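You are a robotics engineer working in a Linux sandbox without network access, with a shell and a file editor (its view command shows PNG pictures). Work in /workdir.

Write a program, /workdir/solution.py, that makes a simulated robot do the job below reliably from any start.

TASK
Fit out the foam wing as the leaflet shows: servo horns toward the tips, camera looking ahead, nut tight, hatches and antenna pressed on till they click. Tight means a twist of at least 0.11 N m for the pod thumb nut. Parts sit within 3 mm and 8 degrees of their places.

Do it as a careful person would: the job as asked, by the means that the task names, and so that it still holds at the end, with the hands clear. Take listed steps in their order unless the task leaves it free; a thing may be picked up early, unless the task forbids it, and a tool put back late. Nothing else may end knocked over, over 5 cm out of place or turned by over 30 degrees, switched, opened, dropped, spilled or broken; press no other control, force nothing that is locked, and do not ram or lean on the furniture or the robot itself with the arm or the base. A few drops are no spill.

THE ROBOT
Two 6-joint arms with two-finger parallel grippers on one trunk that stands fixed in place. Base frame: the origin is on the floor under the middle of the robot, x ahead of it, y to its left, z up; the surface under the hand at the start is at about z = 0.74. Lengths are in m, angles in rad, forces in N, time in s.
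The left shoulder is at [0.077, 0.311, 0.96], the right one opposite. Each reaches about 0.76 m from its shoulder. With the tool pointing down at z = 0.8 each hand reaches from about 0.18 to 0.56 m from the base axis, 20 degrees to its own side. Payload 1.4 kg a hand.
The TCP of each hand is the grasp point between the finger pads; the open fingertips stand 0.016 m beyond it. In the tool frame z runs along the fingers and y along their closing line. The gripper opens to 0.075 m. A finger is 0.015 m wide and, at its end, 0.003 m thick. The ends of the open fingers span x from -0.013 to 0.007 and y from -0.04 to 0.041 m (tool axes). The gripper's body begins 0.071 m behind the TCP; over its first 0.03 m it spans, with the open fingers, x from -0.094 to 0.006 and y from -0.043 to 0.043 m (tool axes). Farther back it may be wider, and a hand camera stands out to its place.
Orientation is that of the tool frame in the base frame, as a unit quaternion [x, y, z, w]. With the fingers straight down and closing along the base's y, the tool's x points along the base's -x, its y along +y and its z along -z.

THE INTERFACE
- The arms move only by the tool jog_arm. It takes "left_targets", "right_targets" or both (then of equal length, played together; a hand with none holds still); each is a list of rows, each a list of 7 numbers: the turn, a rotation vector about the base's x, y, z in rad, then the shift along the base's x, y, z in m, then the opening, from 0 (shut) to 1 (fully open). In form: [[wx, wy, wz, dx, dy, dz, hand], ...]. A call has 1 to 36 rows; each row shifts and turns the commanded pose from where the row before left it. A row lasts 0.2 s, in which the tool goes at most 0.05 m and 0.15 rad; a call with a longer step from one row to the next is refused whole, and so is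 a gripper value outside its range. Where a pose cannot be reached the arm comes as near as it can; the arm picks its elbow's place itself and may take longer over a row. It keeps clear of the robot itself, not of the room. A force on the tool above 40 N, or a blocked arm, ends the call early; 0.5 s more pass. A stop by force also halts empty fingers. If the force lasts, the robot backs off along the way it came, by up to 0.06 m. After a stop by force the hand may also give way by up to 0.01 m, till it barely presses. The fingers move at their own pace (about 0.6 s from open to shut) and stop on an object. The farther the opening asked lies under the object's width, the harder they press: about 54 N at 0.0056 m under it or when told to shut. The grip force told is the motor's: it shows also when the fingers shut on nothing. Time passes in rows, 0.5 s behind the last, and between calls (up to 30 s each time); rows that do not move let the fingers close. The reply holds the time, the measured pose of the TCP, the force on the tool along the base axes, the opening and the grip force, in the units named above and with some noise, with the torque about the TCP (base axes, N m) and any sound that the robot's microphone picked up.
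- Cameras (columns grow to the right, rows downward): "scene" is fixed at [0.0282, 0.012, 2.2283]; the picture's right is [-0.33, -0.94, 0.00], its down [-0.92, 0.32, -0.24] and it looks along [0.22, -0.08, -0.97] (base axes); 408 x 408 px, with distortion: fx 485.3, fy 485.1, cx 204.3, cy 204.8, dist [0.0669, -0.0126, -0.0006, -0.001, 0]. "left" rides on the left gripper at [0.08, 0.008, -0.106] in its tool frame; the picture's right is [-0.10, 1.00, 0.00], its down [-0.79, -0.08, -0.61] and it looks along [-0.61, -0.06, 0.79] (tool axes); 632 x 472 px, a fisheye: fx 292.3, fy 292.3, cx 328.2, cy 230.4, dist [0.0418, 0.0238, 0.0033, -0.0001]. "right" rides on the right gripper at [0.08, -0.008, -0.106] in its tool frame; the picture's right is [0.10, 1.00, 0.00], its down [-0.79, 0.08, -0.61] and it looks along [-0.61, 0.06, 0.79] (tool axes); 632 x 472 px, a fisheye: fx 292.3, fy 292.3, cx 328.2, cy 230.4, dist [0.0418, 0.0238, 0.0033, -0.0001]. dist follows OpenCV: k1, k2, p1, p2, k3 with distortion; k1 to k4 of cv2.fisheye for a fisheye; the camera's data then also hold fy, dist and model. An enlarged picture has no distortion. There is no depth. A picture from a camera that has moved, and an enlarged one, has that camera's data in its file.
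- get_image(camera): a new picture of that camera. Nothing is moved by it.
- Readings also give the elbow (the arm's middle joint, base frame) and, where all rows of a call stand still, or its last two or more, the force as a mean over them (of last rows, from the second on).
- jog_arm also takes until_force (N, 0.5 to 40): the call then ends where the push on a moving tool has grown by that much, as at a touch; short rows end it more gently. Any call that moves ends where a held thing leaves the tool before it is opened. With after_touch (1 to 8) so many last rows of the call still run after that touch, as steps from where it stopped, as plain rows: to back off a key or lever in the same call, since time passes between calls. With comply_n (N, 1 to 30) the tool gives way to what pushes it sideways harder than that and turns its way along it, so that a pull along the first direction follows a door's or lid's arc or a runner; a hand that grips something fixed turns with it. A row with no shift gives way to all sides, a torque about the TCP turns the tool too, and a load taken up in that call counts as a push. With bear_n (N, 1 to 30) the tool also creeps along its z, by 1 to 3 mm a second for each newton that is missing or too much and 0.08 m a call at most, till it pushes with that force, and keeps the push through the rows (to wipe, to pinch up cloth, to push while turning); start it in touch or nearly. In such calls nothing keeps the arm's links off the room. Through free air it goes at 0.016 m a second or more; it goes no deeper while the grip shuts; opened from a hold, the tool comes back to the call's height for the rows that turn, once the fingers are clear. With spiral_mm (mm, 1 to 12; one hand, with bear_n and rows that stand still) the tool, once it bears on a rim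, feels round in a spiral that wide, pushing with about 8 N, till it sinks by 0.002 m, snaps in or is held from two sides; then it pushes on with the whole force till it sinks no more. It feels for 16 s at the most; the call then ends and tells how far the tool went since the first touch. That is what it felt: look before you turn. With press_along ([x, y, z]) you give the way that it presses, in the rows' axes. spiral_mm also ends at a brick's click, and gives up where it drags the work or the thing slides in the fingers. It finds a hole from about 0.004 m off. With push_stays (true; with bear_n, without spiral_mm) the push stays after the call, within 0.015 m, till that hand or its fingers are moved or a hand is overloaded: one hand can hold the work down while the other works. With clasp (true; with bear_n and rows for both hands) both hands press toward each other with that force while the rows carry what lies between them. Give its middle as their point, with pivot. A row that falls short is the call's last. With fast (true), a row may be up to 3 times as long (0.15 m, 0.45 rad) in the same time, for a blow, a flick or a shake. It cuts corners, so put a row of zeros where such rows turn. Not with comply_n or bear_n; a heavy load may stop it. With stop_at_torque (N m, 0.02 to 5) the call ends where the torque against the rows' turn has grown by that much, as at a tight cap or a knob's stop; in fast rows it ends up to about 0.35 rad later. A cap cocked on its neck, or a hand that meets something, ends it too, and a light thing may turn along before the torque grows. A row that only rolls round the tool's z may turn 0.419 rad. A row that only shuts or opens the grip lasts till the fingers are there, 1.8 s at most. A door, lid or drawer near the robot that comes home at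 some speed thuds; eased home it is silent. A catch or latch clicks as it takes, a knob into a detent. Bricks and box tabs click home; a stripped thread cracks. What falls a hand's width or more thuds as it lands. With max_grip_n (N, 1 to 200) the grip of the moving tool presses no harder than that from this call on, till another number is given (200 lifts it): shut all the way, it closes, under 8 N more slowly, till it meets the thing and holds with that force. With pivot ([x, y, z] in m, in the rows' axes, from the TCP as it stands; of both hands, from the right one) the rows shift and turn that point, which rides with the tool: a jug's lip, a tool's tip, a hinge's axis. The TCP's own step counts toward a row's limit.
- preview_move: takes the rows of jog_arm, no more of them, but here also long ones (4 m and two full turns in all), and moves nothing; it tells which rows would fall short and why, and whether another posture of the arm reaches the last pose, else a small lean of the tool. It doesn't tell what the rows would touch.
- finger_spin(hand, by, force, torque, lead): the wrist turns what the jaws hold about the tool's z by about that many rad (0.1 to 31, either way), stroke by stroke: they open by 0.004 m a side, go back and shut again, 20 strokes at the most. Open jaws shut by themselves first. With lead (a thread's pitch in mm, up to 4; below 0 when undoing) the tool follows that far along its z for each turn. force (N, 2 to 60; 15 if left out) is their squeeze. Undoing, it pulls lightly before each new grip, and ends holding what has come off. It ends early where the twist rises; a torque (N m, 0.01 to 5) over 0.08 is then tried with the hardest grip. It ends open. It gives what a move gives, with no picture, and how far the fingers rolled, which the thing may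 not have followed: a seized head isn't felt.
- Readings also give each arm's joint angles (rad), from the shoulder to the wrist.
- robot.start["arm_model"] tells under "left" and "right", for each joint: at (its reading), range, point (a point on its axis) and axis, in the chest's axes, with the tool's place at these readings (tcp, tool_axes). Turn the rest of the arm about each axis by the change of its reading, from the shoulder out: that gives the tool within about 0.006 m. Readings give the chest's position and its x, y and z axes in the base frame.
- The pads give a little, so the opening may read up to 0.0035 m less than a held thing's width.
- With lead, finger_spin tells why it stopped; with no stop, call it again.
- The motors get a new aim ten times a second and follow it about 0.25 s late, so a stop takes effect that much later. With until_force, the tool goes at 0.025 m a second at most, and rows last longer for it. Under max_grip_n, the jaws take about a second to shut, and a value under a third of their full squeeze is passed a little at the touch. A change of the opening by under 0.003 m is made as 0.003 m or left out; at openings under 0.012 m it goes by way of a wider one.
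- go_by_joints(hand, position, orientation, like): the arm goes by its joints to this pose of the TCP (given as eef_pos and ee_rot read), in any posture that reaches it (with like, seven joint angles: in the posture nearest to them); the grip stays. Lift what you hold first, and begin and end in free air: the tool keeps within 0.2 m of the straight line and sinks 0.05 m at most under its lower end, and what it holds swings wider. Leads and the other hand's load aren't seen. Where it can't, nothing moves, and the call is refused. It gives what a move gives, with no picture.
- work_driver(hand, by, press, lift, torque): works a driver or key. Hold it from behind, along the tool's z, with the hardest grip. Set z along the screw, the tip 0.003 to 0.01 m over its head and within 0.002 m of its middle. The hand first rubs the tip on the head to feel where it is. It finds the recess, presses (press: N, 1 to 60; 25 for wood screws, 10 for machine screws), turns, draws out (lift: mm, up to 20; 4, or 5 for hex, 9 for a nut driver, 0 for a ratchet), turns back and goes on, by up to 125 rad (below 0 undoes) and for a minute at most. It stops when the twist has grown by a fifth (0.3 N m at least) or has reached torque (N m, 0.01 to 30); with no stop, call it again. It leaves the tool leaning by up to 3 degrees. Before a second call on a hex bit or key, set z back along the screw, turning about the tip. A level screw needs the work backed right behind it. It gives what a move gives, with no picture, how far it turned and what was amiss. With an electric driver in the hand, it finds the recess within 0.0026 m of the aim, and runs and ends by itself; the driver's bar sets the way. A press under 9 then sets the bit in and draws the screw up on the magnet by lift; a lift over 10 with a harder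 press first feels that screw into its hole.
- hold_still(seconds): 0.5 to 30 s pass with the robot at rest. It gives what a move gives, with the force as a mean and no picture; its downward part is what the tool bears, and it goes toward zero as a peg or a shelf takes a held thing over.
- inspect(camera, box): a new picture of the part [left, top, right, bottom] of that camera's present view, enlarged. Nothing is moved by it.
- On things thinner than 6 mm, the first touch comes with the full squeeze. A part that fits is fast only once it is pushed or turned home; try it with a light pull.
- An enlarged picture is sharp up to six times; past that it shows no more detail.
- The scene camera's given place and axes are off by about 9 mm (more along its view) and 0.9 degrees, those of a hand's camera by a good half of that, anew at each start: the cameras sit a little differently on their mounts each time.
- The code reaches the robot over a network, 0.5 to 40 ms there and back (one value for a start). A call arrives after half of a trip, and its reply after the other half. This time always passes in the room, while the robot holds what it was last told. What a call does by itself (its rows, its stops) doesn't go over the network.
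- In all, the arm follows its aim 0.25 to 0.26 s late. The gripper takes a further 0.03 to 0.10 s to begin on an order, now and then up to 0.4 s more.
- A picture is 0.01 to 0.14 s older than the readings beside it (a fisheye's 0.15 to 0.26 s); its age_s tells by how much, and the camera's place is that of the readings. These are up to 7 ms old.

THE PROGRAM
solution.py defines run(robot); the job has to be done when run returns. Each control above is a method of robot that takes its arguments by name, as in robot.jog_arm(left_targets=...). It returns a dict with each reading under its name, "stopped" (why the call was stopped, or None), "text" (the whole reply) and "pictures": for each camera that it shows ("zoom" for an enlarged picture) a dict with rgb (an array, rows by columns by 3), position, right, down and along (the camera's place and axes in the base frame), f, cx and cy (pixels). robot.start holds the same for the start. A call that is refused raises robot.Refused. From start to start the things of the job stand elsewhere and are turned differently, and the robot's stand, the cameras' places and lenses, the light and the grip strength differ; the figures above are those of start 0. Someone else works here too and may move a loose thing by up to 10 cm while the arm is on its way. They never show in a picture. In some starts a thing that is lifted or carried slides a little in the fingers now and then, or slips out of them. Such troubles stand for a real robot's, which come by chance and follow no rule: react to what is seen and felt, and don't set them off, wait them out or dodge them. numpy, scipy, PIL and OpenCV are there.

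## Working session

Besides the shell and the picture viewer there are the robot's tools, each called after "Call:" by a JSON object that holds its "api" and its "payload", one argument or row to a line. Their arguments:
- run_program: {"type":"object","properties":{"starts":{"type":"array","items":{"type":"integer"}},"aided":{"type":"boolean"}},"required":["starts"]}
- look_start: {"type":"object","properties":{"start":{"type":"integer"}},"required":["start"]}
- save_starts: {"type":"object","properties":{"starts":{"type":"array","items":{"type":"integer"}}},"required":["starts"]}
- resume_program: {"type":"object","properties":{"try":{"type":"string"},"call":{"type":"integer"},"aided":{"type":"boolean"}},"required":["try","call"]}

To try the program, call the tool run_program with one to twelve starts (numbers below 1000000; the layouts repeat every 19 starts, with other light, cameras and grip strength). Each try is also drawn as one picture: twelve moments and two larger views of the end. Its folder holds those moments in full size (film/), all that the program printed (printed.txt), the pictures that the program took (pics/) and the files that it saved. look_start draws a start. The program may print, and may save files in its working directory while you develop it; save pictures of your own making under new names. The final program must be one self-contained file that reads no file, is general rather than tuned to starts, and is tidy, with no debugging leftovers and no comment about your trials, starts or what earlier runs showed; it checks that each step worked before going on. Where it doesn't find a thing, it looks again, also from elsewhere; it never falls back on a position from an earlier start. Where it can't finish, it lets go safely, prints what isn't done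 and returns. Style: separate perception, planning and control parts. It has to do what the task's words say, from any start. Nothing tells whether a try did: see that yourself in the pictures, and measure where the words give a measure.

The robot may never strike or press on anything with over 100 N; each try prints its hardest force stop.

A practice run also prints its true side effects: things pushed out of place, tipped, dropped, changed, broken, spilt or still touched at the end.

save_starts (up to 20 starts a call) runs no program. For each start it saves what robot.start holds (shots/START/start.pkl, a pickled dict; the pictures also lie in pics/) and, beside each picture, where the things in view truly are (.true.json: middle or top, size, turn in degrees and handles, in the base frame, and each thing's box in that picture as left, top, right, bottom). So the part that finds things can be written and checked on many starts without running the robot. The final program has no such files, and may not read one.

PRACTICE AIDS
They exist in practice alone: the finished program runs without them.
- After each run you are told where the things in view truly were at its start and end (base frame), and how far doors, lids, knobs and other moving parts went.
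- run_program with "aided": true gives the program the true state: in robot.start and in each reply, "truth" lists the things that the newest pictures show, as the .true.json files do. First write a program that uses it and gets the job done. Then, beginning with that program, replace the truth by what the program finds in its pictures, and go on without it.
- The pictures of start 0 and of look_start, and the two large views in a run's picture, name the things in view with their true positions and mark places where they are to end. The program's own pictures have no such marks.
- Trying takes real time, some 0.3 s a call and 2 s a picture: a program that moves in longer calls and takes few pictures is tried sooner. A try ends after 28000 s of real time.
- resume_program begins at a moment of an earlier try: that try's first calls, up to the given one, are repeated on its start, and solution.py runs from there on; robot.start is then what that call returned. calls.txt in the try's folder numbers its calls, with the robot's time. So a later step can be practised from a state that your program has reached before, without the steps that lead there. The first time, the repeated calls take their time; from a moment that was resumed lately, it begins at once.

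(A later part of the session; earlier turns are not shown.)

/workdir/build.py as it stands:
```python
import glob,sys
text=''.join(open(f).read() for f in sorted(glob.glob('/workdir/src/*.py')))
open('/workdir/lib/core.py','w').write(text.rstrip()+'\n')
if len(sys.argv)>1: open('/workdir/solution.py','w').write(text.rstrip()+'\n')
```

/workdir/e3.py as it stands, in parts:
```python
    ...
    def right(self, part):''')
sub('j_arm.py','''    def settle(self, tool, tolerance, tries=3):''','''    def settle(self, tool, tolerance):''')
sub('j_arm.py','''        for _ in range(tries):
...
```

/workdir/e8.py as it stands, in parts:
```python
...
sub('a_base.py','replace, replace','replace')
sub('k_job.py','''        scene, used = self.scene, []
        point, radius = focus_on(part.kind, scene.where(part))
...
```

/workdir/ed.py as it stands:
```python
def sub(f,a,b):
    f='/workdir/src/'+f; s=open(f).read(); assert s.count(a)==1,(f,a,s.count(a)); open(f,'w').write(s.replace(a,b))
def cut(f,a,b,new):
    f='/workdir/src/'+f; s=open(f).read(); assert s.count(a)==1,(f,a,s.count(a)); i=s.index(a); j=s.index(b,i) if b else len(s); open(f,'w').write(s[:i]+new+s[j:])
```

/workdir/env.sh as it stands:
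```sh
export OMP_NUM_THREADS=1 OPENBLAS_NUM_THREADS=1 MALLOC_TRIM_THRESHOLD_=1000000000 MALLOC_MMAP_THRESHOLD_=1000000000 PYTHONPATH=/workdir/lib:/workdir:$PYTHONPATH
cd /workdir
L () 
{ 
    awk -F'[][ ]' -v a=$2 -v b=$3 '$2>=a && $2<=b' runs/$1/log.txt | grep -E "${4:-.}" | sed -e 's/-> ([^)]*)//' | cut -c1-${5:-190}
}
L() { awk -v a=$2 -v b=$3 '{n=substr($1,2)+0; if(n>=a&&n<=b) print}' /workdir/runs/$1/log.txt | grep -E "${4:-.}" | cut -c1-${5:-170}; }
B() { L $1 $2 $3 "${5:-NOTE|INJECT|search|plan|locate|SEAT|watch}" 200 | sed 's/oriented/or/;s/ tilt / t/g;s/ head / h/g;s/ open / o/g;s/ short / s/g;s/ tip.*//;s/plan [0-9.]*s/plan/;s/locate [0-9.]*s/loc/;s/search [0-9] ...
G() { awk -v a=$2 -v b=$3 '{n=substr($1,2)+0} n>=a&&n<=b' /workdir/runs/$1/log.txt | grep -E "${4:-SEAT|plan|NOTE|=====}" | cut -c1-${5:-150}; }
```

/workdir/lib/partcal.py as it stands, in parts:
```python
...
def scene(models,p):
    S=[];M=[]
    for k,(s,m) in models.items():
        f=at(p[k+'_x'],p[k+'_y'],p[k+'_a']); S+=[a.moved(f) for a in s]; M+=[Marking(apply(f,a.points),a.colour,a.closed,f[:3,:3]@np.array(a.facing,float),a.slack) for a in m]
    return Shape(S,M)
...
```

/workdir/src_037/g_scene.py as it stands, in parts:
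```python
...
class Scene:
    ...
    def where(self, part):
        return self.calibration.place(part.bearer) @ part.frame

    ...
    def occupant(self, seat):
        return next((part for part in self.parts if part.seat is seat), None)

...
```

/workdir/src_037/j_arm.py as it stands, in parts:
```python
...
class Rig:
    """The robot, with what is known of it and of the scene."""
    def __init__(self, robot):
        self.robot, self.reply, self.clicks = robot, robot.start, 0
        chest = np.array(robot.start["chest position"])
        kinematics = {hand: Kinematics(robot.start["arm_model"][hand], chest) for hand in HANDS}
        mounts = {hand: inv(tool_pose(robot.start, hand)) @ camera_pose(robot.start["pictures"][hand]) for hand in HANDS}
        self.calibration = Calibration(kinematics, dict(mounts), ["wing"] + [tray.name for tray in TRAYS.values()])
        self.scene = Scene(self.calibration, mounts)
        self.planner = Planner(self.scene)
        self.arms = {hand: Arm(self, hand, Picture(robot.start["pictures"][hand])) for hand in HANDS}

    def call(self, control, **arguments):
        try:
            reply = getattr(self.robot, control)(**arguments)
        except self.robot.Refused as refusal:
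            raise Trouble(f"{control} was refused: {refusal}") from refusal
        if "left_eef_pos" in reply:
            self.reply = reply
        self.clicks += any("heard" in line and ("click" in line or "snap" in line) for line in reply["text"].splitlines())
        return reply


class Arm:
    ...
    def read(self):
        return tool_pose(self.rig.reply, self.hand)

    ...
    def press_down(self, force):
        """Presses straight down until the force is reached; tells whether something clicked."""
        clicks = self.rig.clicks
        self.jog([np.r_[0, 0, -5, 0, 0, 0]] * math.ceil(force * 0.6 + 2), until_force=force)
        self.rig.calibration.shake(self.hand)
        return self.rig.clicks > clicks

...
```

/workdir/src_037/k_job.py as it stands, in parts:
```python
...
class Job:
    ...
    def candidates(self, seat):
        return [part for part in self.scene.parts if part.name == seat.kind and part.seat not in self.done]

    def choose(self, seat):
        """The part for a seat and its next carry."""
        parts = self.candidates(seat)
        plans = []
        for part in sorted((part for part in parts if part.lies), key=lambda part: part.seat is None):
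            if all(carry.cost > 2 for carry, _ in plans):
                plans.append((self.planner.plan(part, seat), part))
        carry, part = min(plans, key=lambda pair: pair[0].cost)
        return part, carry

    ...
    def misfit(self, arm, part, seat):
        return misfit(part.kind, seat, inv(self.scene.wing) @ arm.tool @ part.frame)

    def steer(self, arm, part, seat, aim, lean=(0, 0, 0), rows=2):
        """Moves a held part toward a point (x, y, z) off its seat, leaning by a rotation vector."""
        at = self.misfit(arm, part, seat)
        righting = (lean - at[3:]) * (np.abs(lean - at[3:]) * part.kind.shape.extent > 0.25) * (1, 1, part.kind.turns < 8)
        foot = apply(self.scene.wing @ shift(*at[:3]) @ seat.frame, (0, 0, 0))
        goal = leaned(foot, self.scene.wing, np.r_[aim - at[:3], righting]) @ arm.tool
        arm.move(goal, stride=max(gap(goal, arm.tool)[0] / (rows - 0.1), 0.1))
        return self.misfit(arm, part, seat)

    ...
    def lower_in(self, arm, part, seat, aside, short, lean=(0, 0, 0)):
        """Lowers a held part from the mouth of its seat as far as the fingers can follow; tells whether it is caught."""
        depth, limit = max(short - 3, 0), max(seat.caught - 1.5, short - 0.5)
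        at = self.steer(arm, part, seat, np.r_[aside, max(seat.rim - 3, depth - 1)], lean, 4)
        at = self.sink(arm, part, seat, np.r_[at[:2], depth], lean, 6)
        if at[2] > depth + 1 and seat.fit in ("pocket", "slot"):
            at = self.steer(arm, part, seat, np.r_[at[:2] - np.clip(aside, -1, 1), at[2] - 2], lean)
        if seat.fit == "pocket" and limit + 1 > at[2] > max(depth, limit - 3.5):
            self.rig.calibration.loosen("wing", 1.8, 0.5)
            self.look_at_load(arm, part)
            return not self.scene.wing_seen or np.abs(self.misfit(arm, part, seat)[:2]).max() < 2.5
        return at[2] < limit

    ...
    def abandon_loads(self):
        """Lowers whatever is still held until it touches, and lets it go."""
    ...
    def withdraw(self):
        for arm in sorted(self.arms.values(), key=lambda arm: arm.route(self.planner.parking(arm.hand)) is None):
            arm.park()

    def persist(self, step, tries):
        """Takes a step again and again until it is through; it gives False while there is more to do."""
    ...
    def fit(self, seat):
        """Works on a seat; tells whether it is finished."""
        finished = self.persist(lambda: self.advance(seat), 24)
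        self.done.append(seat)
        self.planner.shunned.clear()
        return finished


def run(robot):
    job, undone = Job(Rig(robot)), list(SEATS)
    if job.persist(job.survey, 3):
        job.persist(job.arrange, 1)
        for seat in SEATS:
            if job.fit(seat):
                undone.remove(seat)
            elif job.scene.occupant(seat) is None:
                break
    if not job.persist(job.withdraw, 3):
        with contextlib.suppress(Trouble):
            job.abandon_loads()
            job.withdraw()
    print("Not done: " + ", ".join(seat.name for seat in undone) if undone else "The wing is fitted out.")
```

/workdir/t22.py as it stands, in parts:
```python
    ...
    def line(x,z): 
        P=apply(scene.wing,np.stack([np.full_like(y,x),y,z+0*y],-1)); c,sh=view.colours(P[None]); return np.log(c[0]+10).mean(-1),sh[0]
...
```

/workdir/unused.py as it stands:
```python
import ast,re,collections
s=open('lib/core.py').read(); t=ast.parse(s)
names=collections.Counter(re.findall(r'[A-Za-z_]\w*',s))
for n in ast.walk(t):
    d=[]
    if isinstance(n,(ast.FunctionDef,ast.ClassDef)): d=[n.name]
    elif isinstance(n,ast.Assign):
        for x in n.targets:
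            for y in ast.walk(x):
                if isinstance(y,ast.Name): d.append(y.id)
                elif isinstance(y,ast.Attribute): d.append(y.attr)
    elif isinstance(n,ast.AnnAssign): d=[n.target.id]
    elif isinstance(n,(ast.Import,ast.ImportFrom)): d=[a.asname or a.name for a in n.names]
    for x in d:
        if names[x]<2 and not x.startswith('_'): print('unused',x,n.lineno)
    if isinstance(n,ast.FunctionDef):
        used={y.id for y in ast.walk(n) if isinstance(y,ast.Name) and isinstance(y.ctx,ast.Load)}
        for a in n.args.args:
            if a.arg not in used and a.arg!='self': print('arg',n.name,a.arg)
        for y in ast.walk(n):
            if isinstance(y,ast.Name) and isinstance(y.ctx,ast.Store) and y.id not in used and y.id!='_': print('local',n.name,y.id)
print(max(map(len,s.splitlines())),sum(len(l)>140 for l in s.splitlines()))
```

```bash
cd /workdir; source env.sh; cat lib/devrun.py | head -150; cat dev_full.sh
```

```text
"""development wrapper: logging, annotated pictures, checkpoints"""
import core, re, os, traceback, glob, resource
from cal import *
from core import Rig, Arm, Job
T0=time.time(); ST=dict(calls=0,t=0,n=0,rig=None,verbose=True)
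def log(*a):
    with open('log.txt','a') as f: print(f"[{ST['calls']} {ST['t']:.0f}s]",*a,file=f)
def guarded(fn):
    def run(robot):
        try: fn(robot)
        except Exception: log(traceback.format_exc()); print('CRASH',traceback.format_exc()[-300:])
    return run
def f6(s): return '('+' '.join(f'{x:.1f}' for x in s[:3])+' | '+' '.join(f'{x/DEG:.1f}' for x in s[3:])+')'
def f3(s): return '('+' '.join(f'{x:.1f}' for x in s)+')'
def wrap_method(cls,name):
    def deco(fn):
        orig=getattr(cls,name); setattr(cls,name,lambda self,*a,**k:fn(orig,self,*a,**k))
    return deco
@wrap_method(Rig,'call')
def _(orig,rig,control,**k):
    if time.time()-T0>ST.get('cap',3600): raise SystemError('time cap')
    ST['calls']+=1; r=orig(rig,control,**k)
    if 't' in r: ST['t']=r['t']
    if 'truth' in r: ST['truth']=r['truth']
    if control not in('get_image','inspect'):
        h=k.get('hand') or ('left' if 'left_targets' in k else 'right'); a=rig.arms[h]; rows=np.array(k.get(h+'_targets',[[0]*7]))
        extra=[l for l in r['text'].split('\n') if not l.startswith(('left_','right_','t:','chest','truth')) and 'joints allow' not in l]
        log(h[0].upper(),control[:6] if control!='jog_arm' else f'{len(rows)}r',f3(rows[:,3:6].sum(0)*1000),'->',f3(a.tool[:3,3]),'F',f3(a.force),f'w{a.width:.1f}','Tz %.2f'%r[h+'_wrist_torque'][2] if 'stop_at_torque' in k else '',rel(h),{x:y for x,y in k.items() if 'targets' not in x} or '',re.sub(r'stops so far.*? N','',' '.join(extra))[:400])
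    return r
def snapshot(view,scene,tag='',extra=[]):
    items=[(WING,scene.wing)]*('wing' in scene.calibration.known)+[(TRAY,f) for _,f in scene.trays()]+scene.lying()+extra
    items=[(s,inv(view.camera)@f) for s,f in items]; p=scene.load(view.hand); ims=[]
    for pic in view.pictures:
        im=draw(pic,items,1,view.blockers)
        own=[(b[0],b[1]) for b in view.blockers]
        im=draw(pic,own[:1],1,view.blockers[1:],im=im); im=draw(pic,own[1:],1,view.blockers[:1],im=im)
        ims.append(np.pad(im,((0,632-im.shape[0]),(0,632-im.shape[1]),(0,0))) if im.shape[0]<632 else im[:632,:632])
    os.makedirs('an',exist_ok=True); cv2.imwrite(f"an/{ST['calls']:04d}{tag}.jpg",np.hstack(ims)[...,::-1],[cv2.IMWRITE_JPEG_QUALITY,88])
@wrap_method(Scene,'observe')
def _(orig,scene,hand,shots,opening,others):
    p=scene.load(hand); before=p and p.frame; C=scene.calibration; read=camera_pose(shots[-1])@inv(scene.nominal_mounts[hand]); rel0=inv(scene.wing)@C.tool(hand,read)
    os.makedirs('obs',exist_ok=True); pickle.dump((scene,hand,[{k:v for k,v in s.items() if k!='rgb'}|{'rgb':cv2.imencode('.jpg',s['rgb'][...,::-1],[1,97])[1]} for s in shots],opening,others),open(f"obs/{ST['calls']:04d}.pkl",'wb'))
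    v=orig(scene,hand,shots,opening,others); rel1=inv(scene.wing)@C.tool(hand,read); ST['view']=v
    log('look',hand[0].upper(),'wing' if scene.wing_seen else 'NO WING',f6(np.r_[rel1[:3,3]-rel0[:3,3],rotvec(rel1@inv(rel0))]),*(['load %.2f'%p.score,f6(as_step(p.frame@inv(before))),rel(hand),true_rel(p.name,ST['seat'].frame[:3,3]) if rel(hand) else ''] if p else []))
    snapshot(v,scene); return v
@wrap_method(Scene,'locate')
def _(orig,scene,view,part,*a,**k):
    b=scene.where(part); t=time.time(); ok=orig(scene,view,part,*a,**k); log('locate %.1fs'%(time.time()-t),part.name,ok,'%.2f'%part.score,f6(as_step(inv(b)@scene.where(part))),'up %.2f'%scene.where(part)[2,2],'oriented',part.oriented)
    snapshot(view,scene); return ok
_lc=core.lettering_contrast
def lc(view,kind,frame):
    c=_lc(view,kind,frame)
    if c is not None: log('lettering',kind.colour,'up %.1f'%frame[2,2],'%.3f'%c)
    return c
core.lettering_contrast=lc
@wrap_method(Scene,'check_seat')
def _(orig,scene,view,part):
    r=orig(scene,view,part); log('SEAT',part.seat.name,r,'out %.1f'%standing_out(part,part.kind.shape.corners).max(),'%.2f'%part.score,f6(misfit(part.kind,part.seat,part.frame)),true_rel(part.name,part.seat.frame[:3,3])); snapshot(view,scene); return r
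@wrap_method(Scene,'watch_load')
def _(orig,scene,view,part,tool,*a):
    b=part.frame; r=orig(scene,view,part,tool,*a); log('watch',r is not None,f6(as_step(inv(PADS)@part.frame@inv(b)@PADS)),*(['all',f6(as_step(inv(tool@b)@r))] if a and r is not None else [])); snapshot(view,scene,extra=[(part.kind.shape,tool@part.frame if r is None else r)]); return r
@wrap_method(Scene,'search')
def _(orig,scene,view,parts,*a,**k):
    t=time.time(); orig(scene,view,parts,*a,**k); log('search %.0fs'%(time.time()-t),' '.join(f"{p.name[:5]}:{p.score:.2f}"+('*' if p.bearer and p.frame[2,2]<0.95 else '') for p in parts)); snapshot(view,scene)
def tl(h): return '%s tilt %.0f head %.0f open %.0f short %.1f'%(h.hand,np.arccos(min(-h.tool[2,2],1))/DEG,heading(h.tool@inv(DOWNWARD))/DEG,h.opening,h.short)
@wrap_method(Planner,'plan')
def _(orig,pl,part,seat,*a,**k):
    t=time.time(); c=orig(pl,part,seat,*a,**k)
    log('plan %.1fs'%(time.time()-t),seat.name,c.seat.name if c.seat else 'table','%.1f'%c.cost,*([tl(c.take),'>',tl(c.leave) if c.leave else 'HANDOVER','tip',f3(apply(c.take.grasp,(0,0,TIP))),'w',c.take.width] if c.take else [])); return c
import sys
def _print(*a):
    e=sys.exc_info()[1]
    log("NOTE",*([e] if e else a),*([] if e is None or isinstance(e,Trouble) else ["Error",traceback.format_exc()]))
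    if e is None: print(*a)
core.print=_print
@wrap_method(Job,'survey')
def _(orig,job):
    ST['job']=job; r=orig(job); s=job.scene; log('leaflet',LEAFLET_STEPS[s.leaflet_votes.argmax()],'%.0f'%s.leaflet_votes.max()); return r
@wrap_method(Job,'withdraw')
def _(orig,job):
    checkpoint(job,'end'); return orig(job)
def rel(h):
    job=ST.get('job'); p=job and job.scene.load(h)
    if not p or not ST.get('seat'): return ''
    m=min((job.misfit(job.arms[h],p,s) for s in SEATS if s.kind==p.name),key=lambda m:np.linalg.norm(m[:3]))
    return 'rel '+f6(m) if np.linalg.norm(m[:2])<30 else ''
def checkpoint(job,tag):
    rig=job.rig; robot,rig.robot=rig.robot,None; reply=rig.reply; rig.reply={k:v for k,v in reply.items() if k!='pictures'}
    os.makedirs('cp',exist_ok=True); pickle.dump(job,open(f"cp/{ST['calls']:04d}_{tag.replace(' ','_')}.pkl",'wb')); rig.robot=robot
    log('=====',tag,'real %.0fs cpu %.0fs mem %d'%(time.time()-T0,time.process_time(),resource.getrusage(0).ru_maxrss/1024))
@wrap_method(Job,'fit')
def _(orig,job,seat,*a,**k):
    checkpoint(job,seat.name); ST['seat']=seat; ST['job']=job; return orig(job,seat,*a,**k)
def resume(robot,path):
    job=pickle.load(open(path,'rb')); job.rig.robot=robot; ST['calls']=int(os.path.basename(path)[:4])
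    if 'left_eef_pos' in robot.start: job.rig.reply=robot.start
    for p in job.scene.parts:
        if p.seat: p.seat=seat(p.seat.name)
    job.done=[seat(s.name) for s in job.done]; ST['job']=job
    return job
def seat(name): return next(s for s in SEATS if s.name==name)
def true_rel(kind,near=None):
    T=ST.get('truth')
    if not T: return ''
    w=next((t for t in T if t['name']=='foam wing'),None) or ST.get('wing_truth')
    if not w: return 'no wing'
    ST['wing_truth']=w; W=shift(w['centre'][0]*1000,w['centre'][1]*1000,740)@turn(Z,(w['yaw']+90)*DEG)
    c=[t for t in T if NAMES.get(t['name'])==kind]
    if not c: return 'not in truth'
    t=min(c,key=lambda t:np.linalg.norm(apply(inv(W),np.array(t['centre'])*1000)-(near if near is not None else 0)))
    return 'TRUE %s yaw %.0f tilt %.0f z %s'%(f3(apply(inv(W),np.array(t['centre'])*1000)+(2,0,0)),wrap(t['yaw']-w['yaw'],360),t['tilt'],[round(z*1000-740) for z in t['foot_top_z']])
@wrap_method(Job,'hover')
def _(orig,job,arm,part,seat):
    r=orig(job,arm,part,seat)
    if seat.fit in('thread','clips','post','slot'): checkpoint(job,'over '+seat.name)
    return r
@wrap_method(Job,'run_down')
def _(orig,job,arm,part,height,*a):
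    checkpoint(job,'nut %.1f'%height)
    r=orig(job,arm,part,height,*a); log('run_down',r); return r
@wrap_method(Arm,'travel')
def _(orig,arm,goal):
    part=arm.rig.scene.load(arm.hand); drops=ST.get('drop',[])
    if part and part.name in drops and gap(arm.tool,goal)[0]>120 and (route:=arm.route(goal)) is not None:
        drops.remove(part.name); steps=arm.steps_through(route,arm.ROW_SHIFT,arm.ROW_TURN); rng=ST['rng']
        k=int(rng.integers(min(2,len(steps)-1),max(min(9,len(steps)),1)))
        rows=[[*map(float,s[3:]),*(float(v)/1000 for v in s[:3]),0 if i<k else min((arm.width+14)/75,1)] for i,s in enumerate(steps[:k+2])]
        arm.rig.call('jog_arm',**{arm.hand+'_targets':rows}); log('INJECT',part.name,k,len(steps),'wing',f3(apply(inv(arm.rig.scene.wing),arm.tool[:3,3])))
        arm.set_opening(0)
    return orig(arm,goal)
#!/bin/bash
cat > /workdir/solution.py <<EOT
import sys,os; sys.path[:0]=['/workdir/lib','/workdir']; os.environ['OMP_NUM_THREADS']=os.environ['OPENBLAS_NUM_THREADS']='1'
from devrun import *
ST['cap']=6000
run=guarded(core.run)
EOT
```

```bash
cd /workdir; source env.sh; cat > e10.py <<'EOT'
from ed import *
sub('j_arm.py','''        self.robot, self.reply, self.clicks = robot, robot.start, 0
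''','''        self.robot, self.reply = robot, robot.start
        self.latched = 0        # how many more things have been heard to click on than to pop off
''')
sub('j_arm.py','''        self.clicks += any("heard" in line and ("click" in line or "snap" in line) for line in reply["text"].splitlines())
''','''        sounds = " ".join(line for line in reply["text"].splitlines() if line.startswith("heard"))
        self.latched += sounds.count("click") + sounds.count("snap") - sounds.count("pop")
''')
s=open('src/j_arm.py').read()
s=s.replace("clicks = self.rig.clicks\n","latched = self.rig.latched\n").replace("return self.rig.clicks > clicks","return self.rig.latched > latched")
open('src/j_arm.py','w').write(s)
sub('k_job.py','''        parts = self.candidates(seat)
        plans = []
        for part in sorted((part for part in parts if part.lies), key=lambda part: part.seat is None):
''','''        parts, plans = [part for part in self.candidates(seat) if part.lies], []
        in_the_way = [part for part in parts if gap(self.scene.where(part), self.scene.wing @ seat.frame)[0] < 45]
        for part in in_the_way or sorted(parts, key=lambda part: part.seat is None):
''')
sub('k_job.py','''            return not self.scene.wing_seen or np.abs(self.misfit(arm, part, seat)[:2]).max() < 2.5
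''','''            at = self.misfit(arm, part, seat)
            return not self.scene.wing_seen or np.abs(at[:2]).max() < 2.5 and at[2] < max(seat.caught, short) + 0.5
''')
cut('k_job.py','''        self.planner.shunned.clear()
        return finished
''',None,'''        self.planner.shunned.clear()
        return finished

    def work(self):
        """Fits the seats in their order, and presses on again what has come unlatched; gives the seats that are not finished."""
        undone = list(SEATS)
        for seat in SEATS:
            if self.fit(seat):
                undone.remove(seat)
            elif self.scene.occupant(seat) is None:
                break
        latches = [seat for seat in SEATS if seat.clicks and seat not in undone]
        for seat in latches:
            if self.rig.latched < len(latches):
                self.done.remove(seat)
                self.scene.occupant(seat).clicked = False
                self.fit(seat)
        return undone + latches if self.rig.latched < len(latches) else undone


def run(robot):
    job, undone = Job(Rig(robot)), SEATS
    if job.persist(job.survey, 3):
        job.persist(job.arrange, 1)
        undone = job.work()
    if not job.persist(job.withdraw, 3):
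        with contextlib.suppress(Trouble):
            job.abandon_loads()
            job.withdraw()
    print("Not done: " + ", ".join(seat.name for seat in undone) if undone else "The wing is fitted out.")
''')
EOT
cat ed.py; python3 - <<'EOT'
import glob
for l in open('/workdir/runs/037_start214/calls.txt').read().split('\n')[688:696]: print(l[:250])
EOT
grep -n "def occupant" -A6 src/g_scene.py; grep -rn "heard" runs/004*/*.txt runs/02[6]_start0/*.txt | head -5 | cut -c1-250
```

```text
def sub(f,a,b):
    f='/workdir/src/'+f; s=open(f).read(); assert s.count(a)==1,(f,a,s.count(a)); open(f,'w').write(s.replace(a,b))
def cut(f,a,b,new):
    f='/workdir/src/'+f; s=open(f).read(); assert s.count(a)==1,(f,a,s.count(a)); i=s.index(a); j=s.index(b,i) if b else len(s); open(f,'w').write(s[:i]+new+s[j:])
689 942.7 s jog_arm
690 943.6 s jog_arm
691 944.9 s jog_arm
692 946.3 s jog_arm
693 947.2 s jog_arm
694 948.3 s jog_arm
695 949.2 s jog_arm
696 949.6 s get_image
136:    def occupant(self, seat):
137-        return next((part for part in self.parts if part.seat is seat), None)
138-
139-    def lying(self, *left_out):
140-        """The (shape, pose) of the parts that lie about or sit in the wing."""
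141-        return [(part.kind.shape, self.where(part)) for part in self.parts if part.lies and part not in left_out]
142-
runs/026_start0/log.txt:392:[390 749s] R 8r (0.0 0.0 0.0) -> (438.2 -128.9 796.8) F (-1.1 -0.3 20.0) w0.0   {'bear_n': 30} heard: snap
runs/026_start0/log.txt:442:[445 870s] R 14r (-110.7 141.8 -167.6) -> (298.6 -79.9 862.0) F (8.5 -12.3 32.4) w54.1    heard: pop
```

```bash
cd /workdir; source env.sh; python3 - <<'EOT'
s=open('e10.py').read()
s=s.replace('if line.startswith("heard"))','if "heard" in line)')
s=s.replace('''        for seat in latches:
            if self.rig.latched < len(latches):
                self.done.remove(seat)
                self.scene.occupant(seat).clicked = False
                self.fit(seat)
''','''        for part in self.scene.parts:
            part.clicked = False
        for seat in latches:
            if self.rig.latched < len(latches):
                self.done.remove(seat)
                self.fit(seat)
''')
open('e10.py','w').write(s)
EOT
python3 e10.py && python3 build.py x && python3 unused.py; grep -n "clicked" src/*.py | cut -c1-160; wc solution.py; sed -n 1,40p solution.py; awk 'length>140' solution.py | wc -l
```

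```text
140 0
src/g_scene.py:19:    clicked: bool = False       # whether it was heard to click home
src/j_arm.py:138:        """Presses straight down until the force is reached; tells whether something clicked."""
src/j_arm.py:145:        """Feels a held part onto its post and presses it; tells whether something clicked."""
src/k_job.py:201:        part.clicked, part.in_doubt, part.blank = False, False, []
src/k_job.py:370:        part.clicked = feeling and arm.feel_in(SNAP_FORCES[0]) or arm.press_down(SNAP_FORCES[0])
src/k_job.py:372:        if part.clicked:
src/k_job.py:483:        part.clicked |= arm.press_down(force)
src/k_job.py:519:            if not (sits_well(part) or part.clicked or part.kind.thin):
src/k_job.py:521:            if part.clicked or sits_well(part) and not seat.clicks:
src/k_job.py:734:            part.clicked = False
  3481  22824 188563 solution.py
"""Fits out the foam flying wing in the order of its leaflet.

Lengths are in mm and angles in rad; a pose is a 4 x 4 matrix.  The file has four parts:
geometry and the catalogue of shapes, perception, planning, and control.
"""
import contextlib
import functools
import itertools
import math
import time
from dataclasses import dataclass, field, replace

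import cv2
import numpy as np
from scipy.spatial import ConvexHull
from scipy.spatial.transform import Rotation, Slerp

cv2.setNumThreads(1)

# ======================================================================================
# Geometry
# ======================================================================================

X, Y, Z = np.eye(3)
DEG = np.pi / 180


def pose(position=(0, 0, 0), rotation=None):
    result = np.eye(4)
    result[:3, 3] = position
    if rotation is not None:
        result[:3, :3] = rotation
    return result


def shift(x, y, z):
    return pose((x, y, z))


def turn(axis, angle=1.0):
0
```

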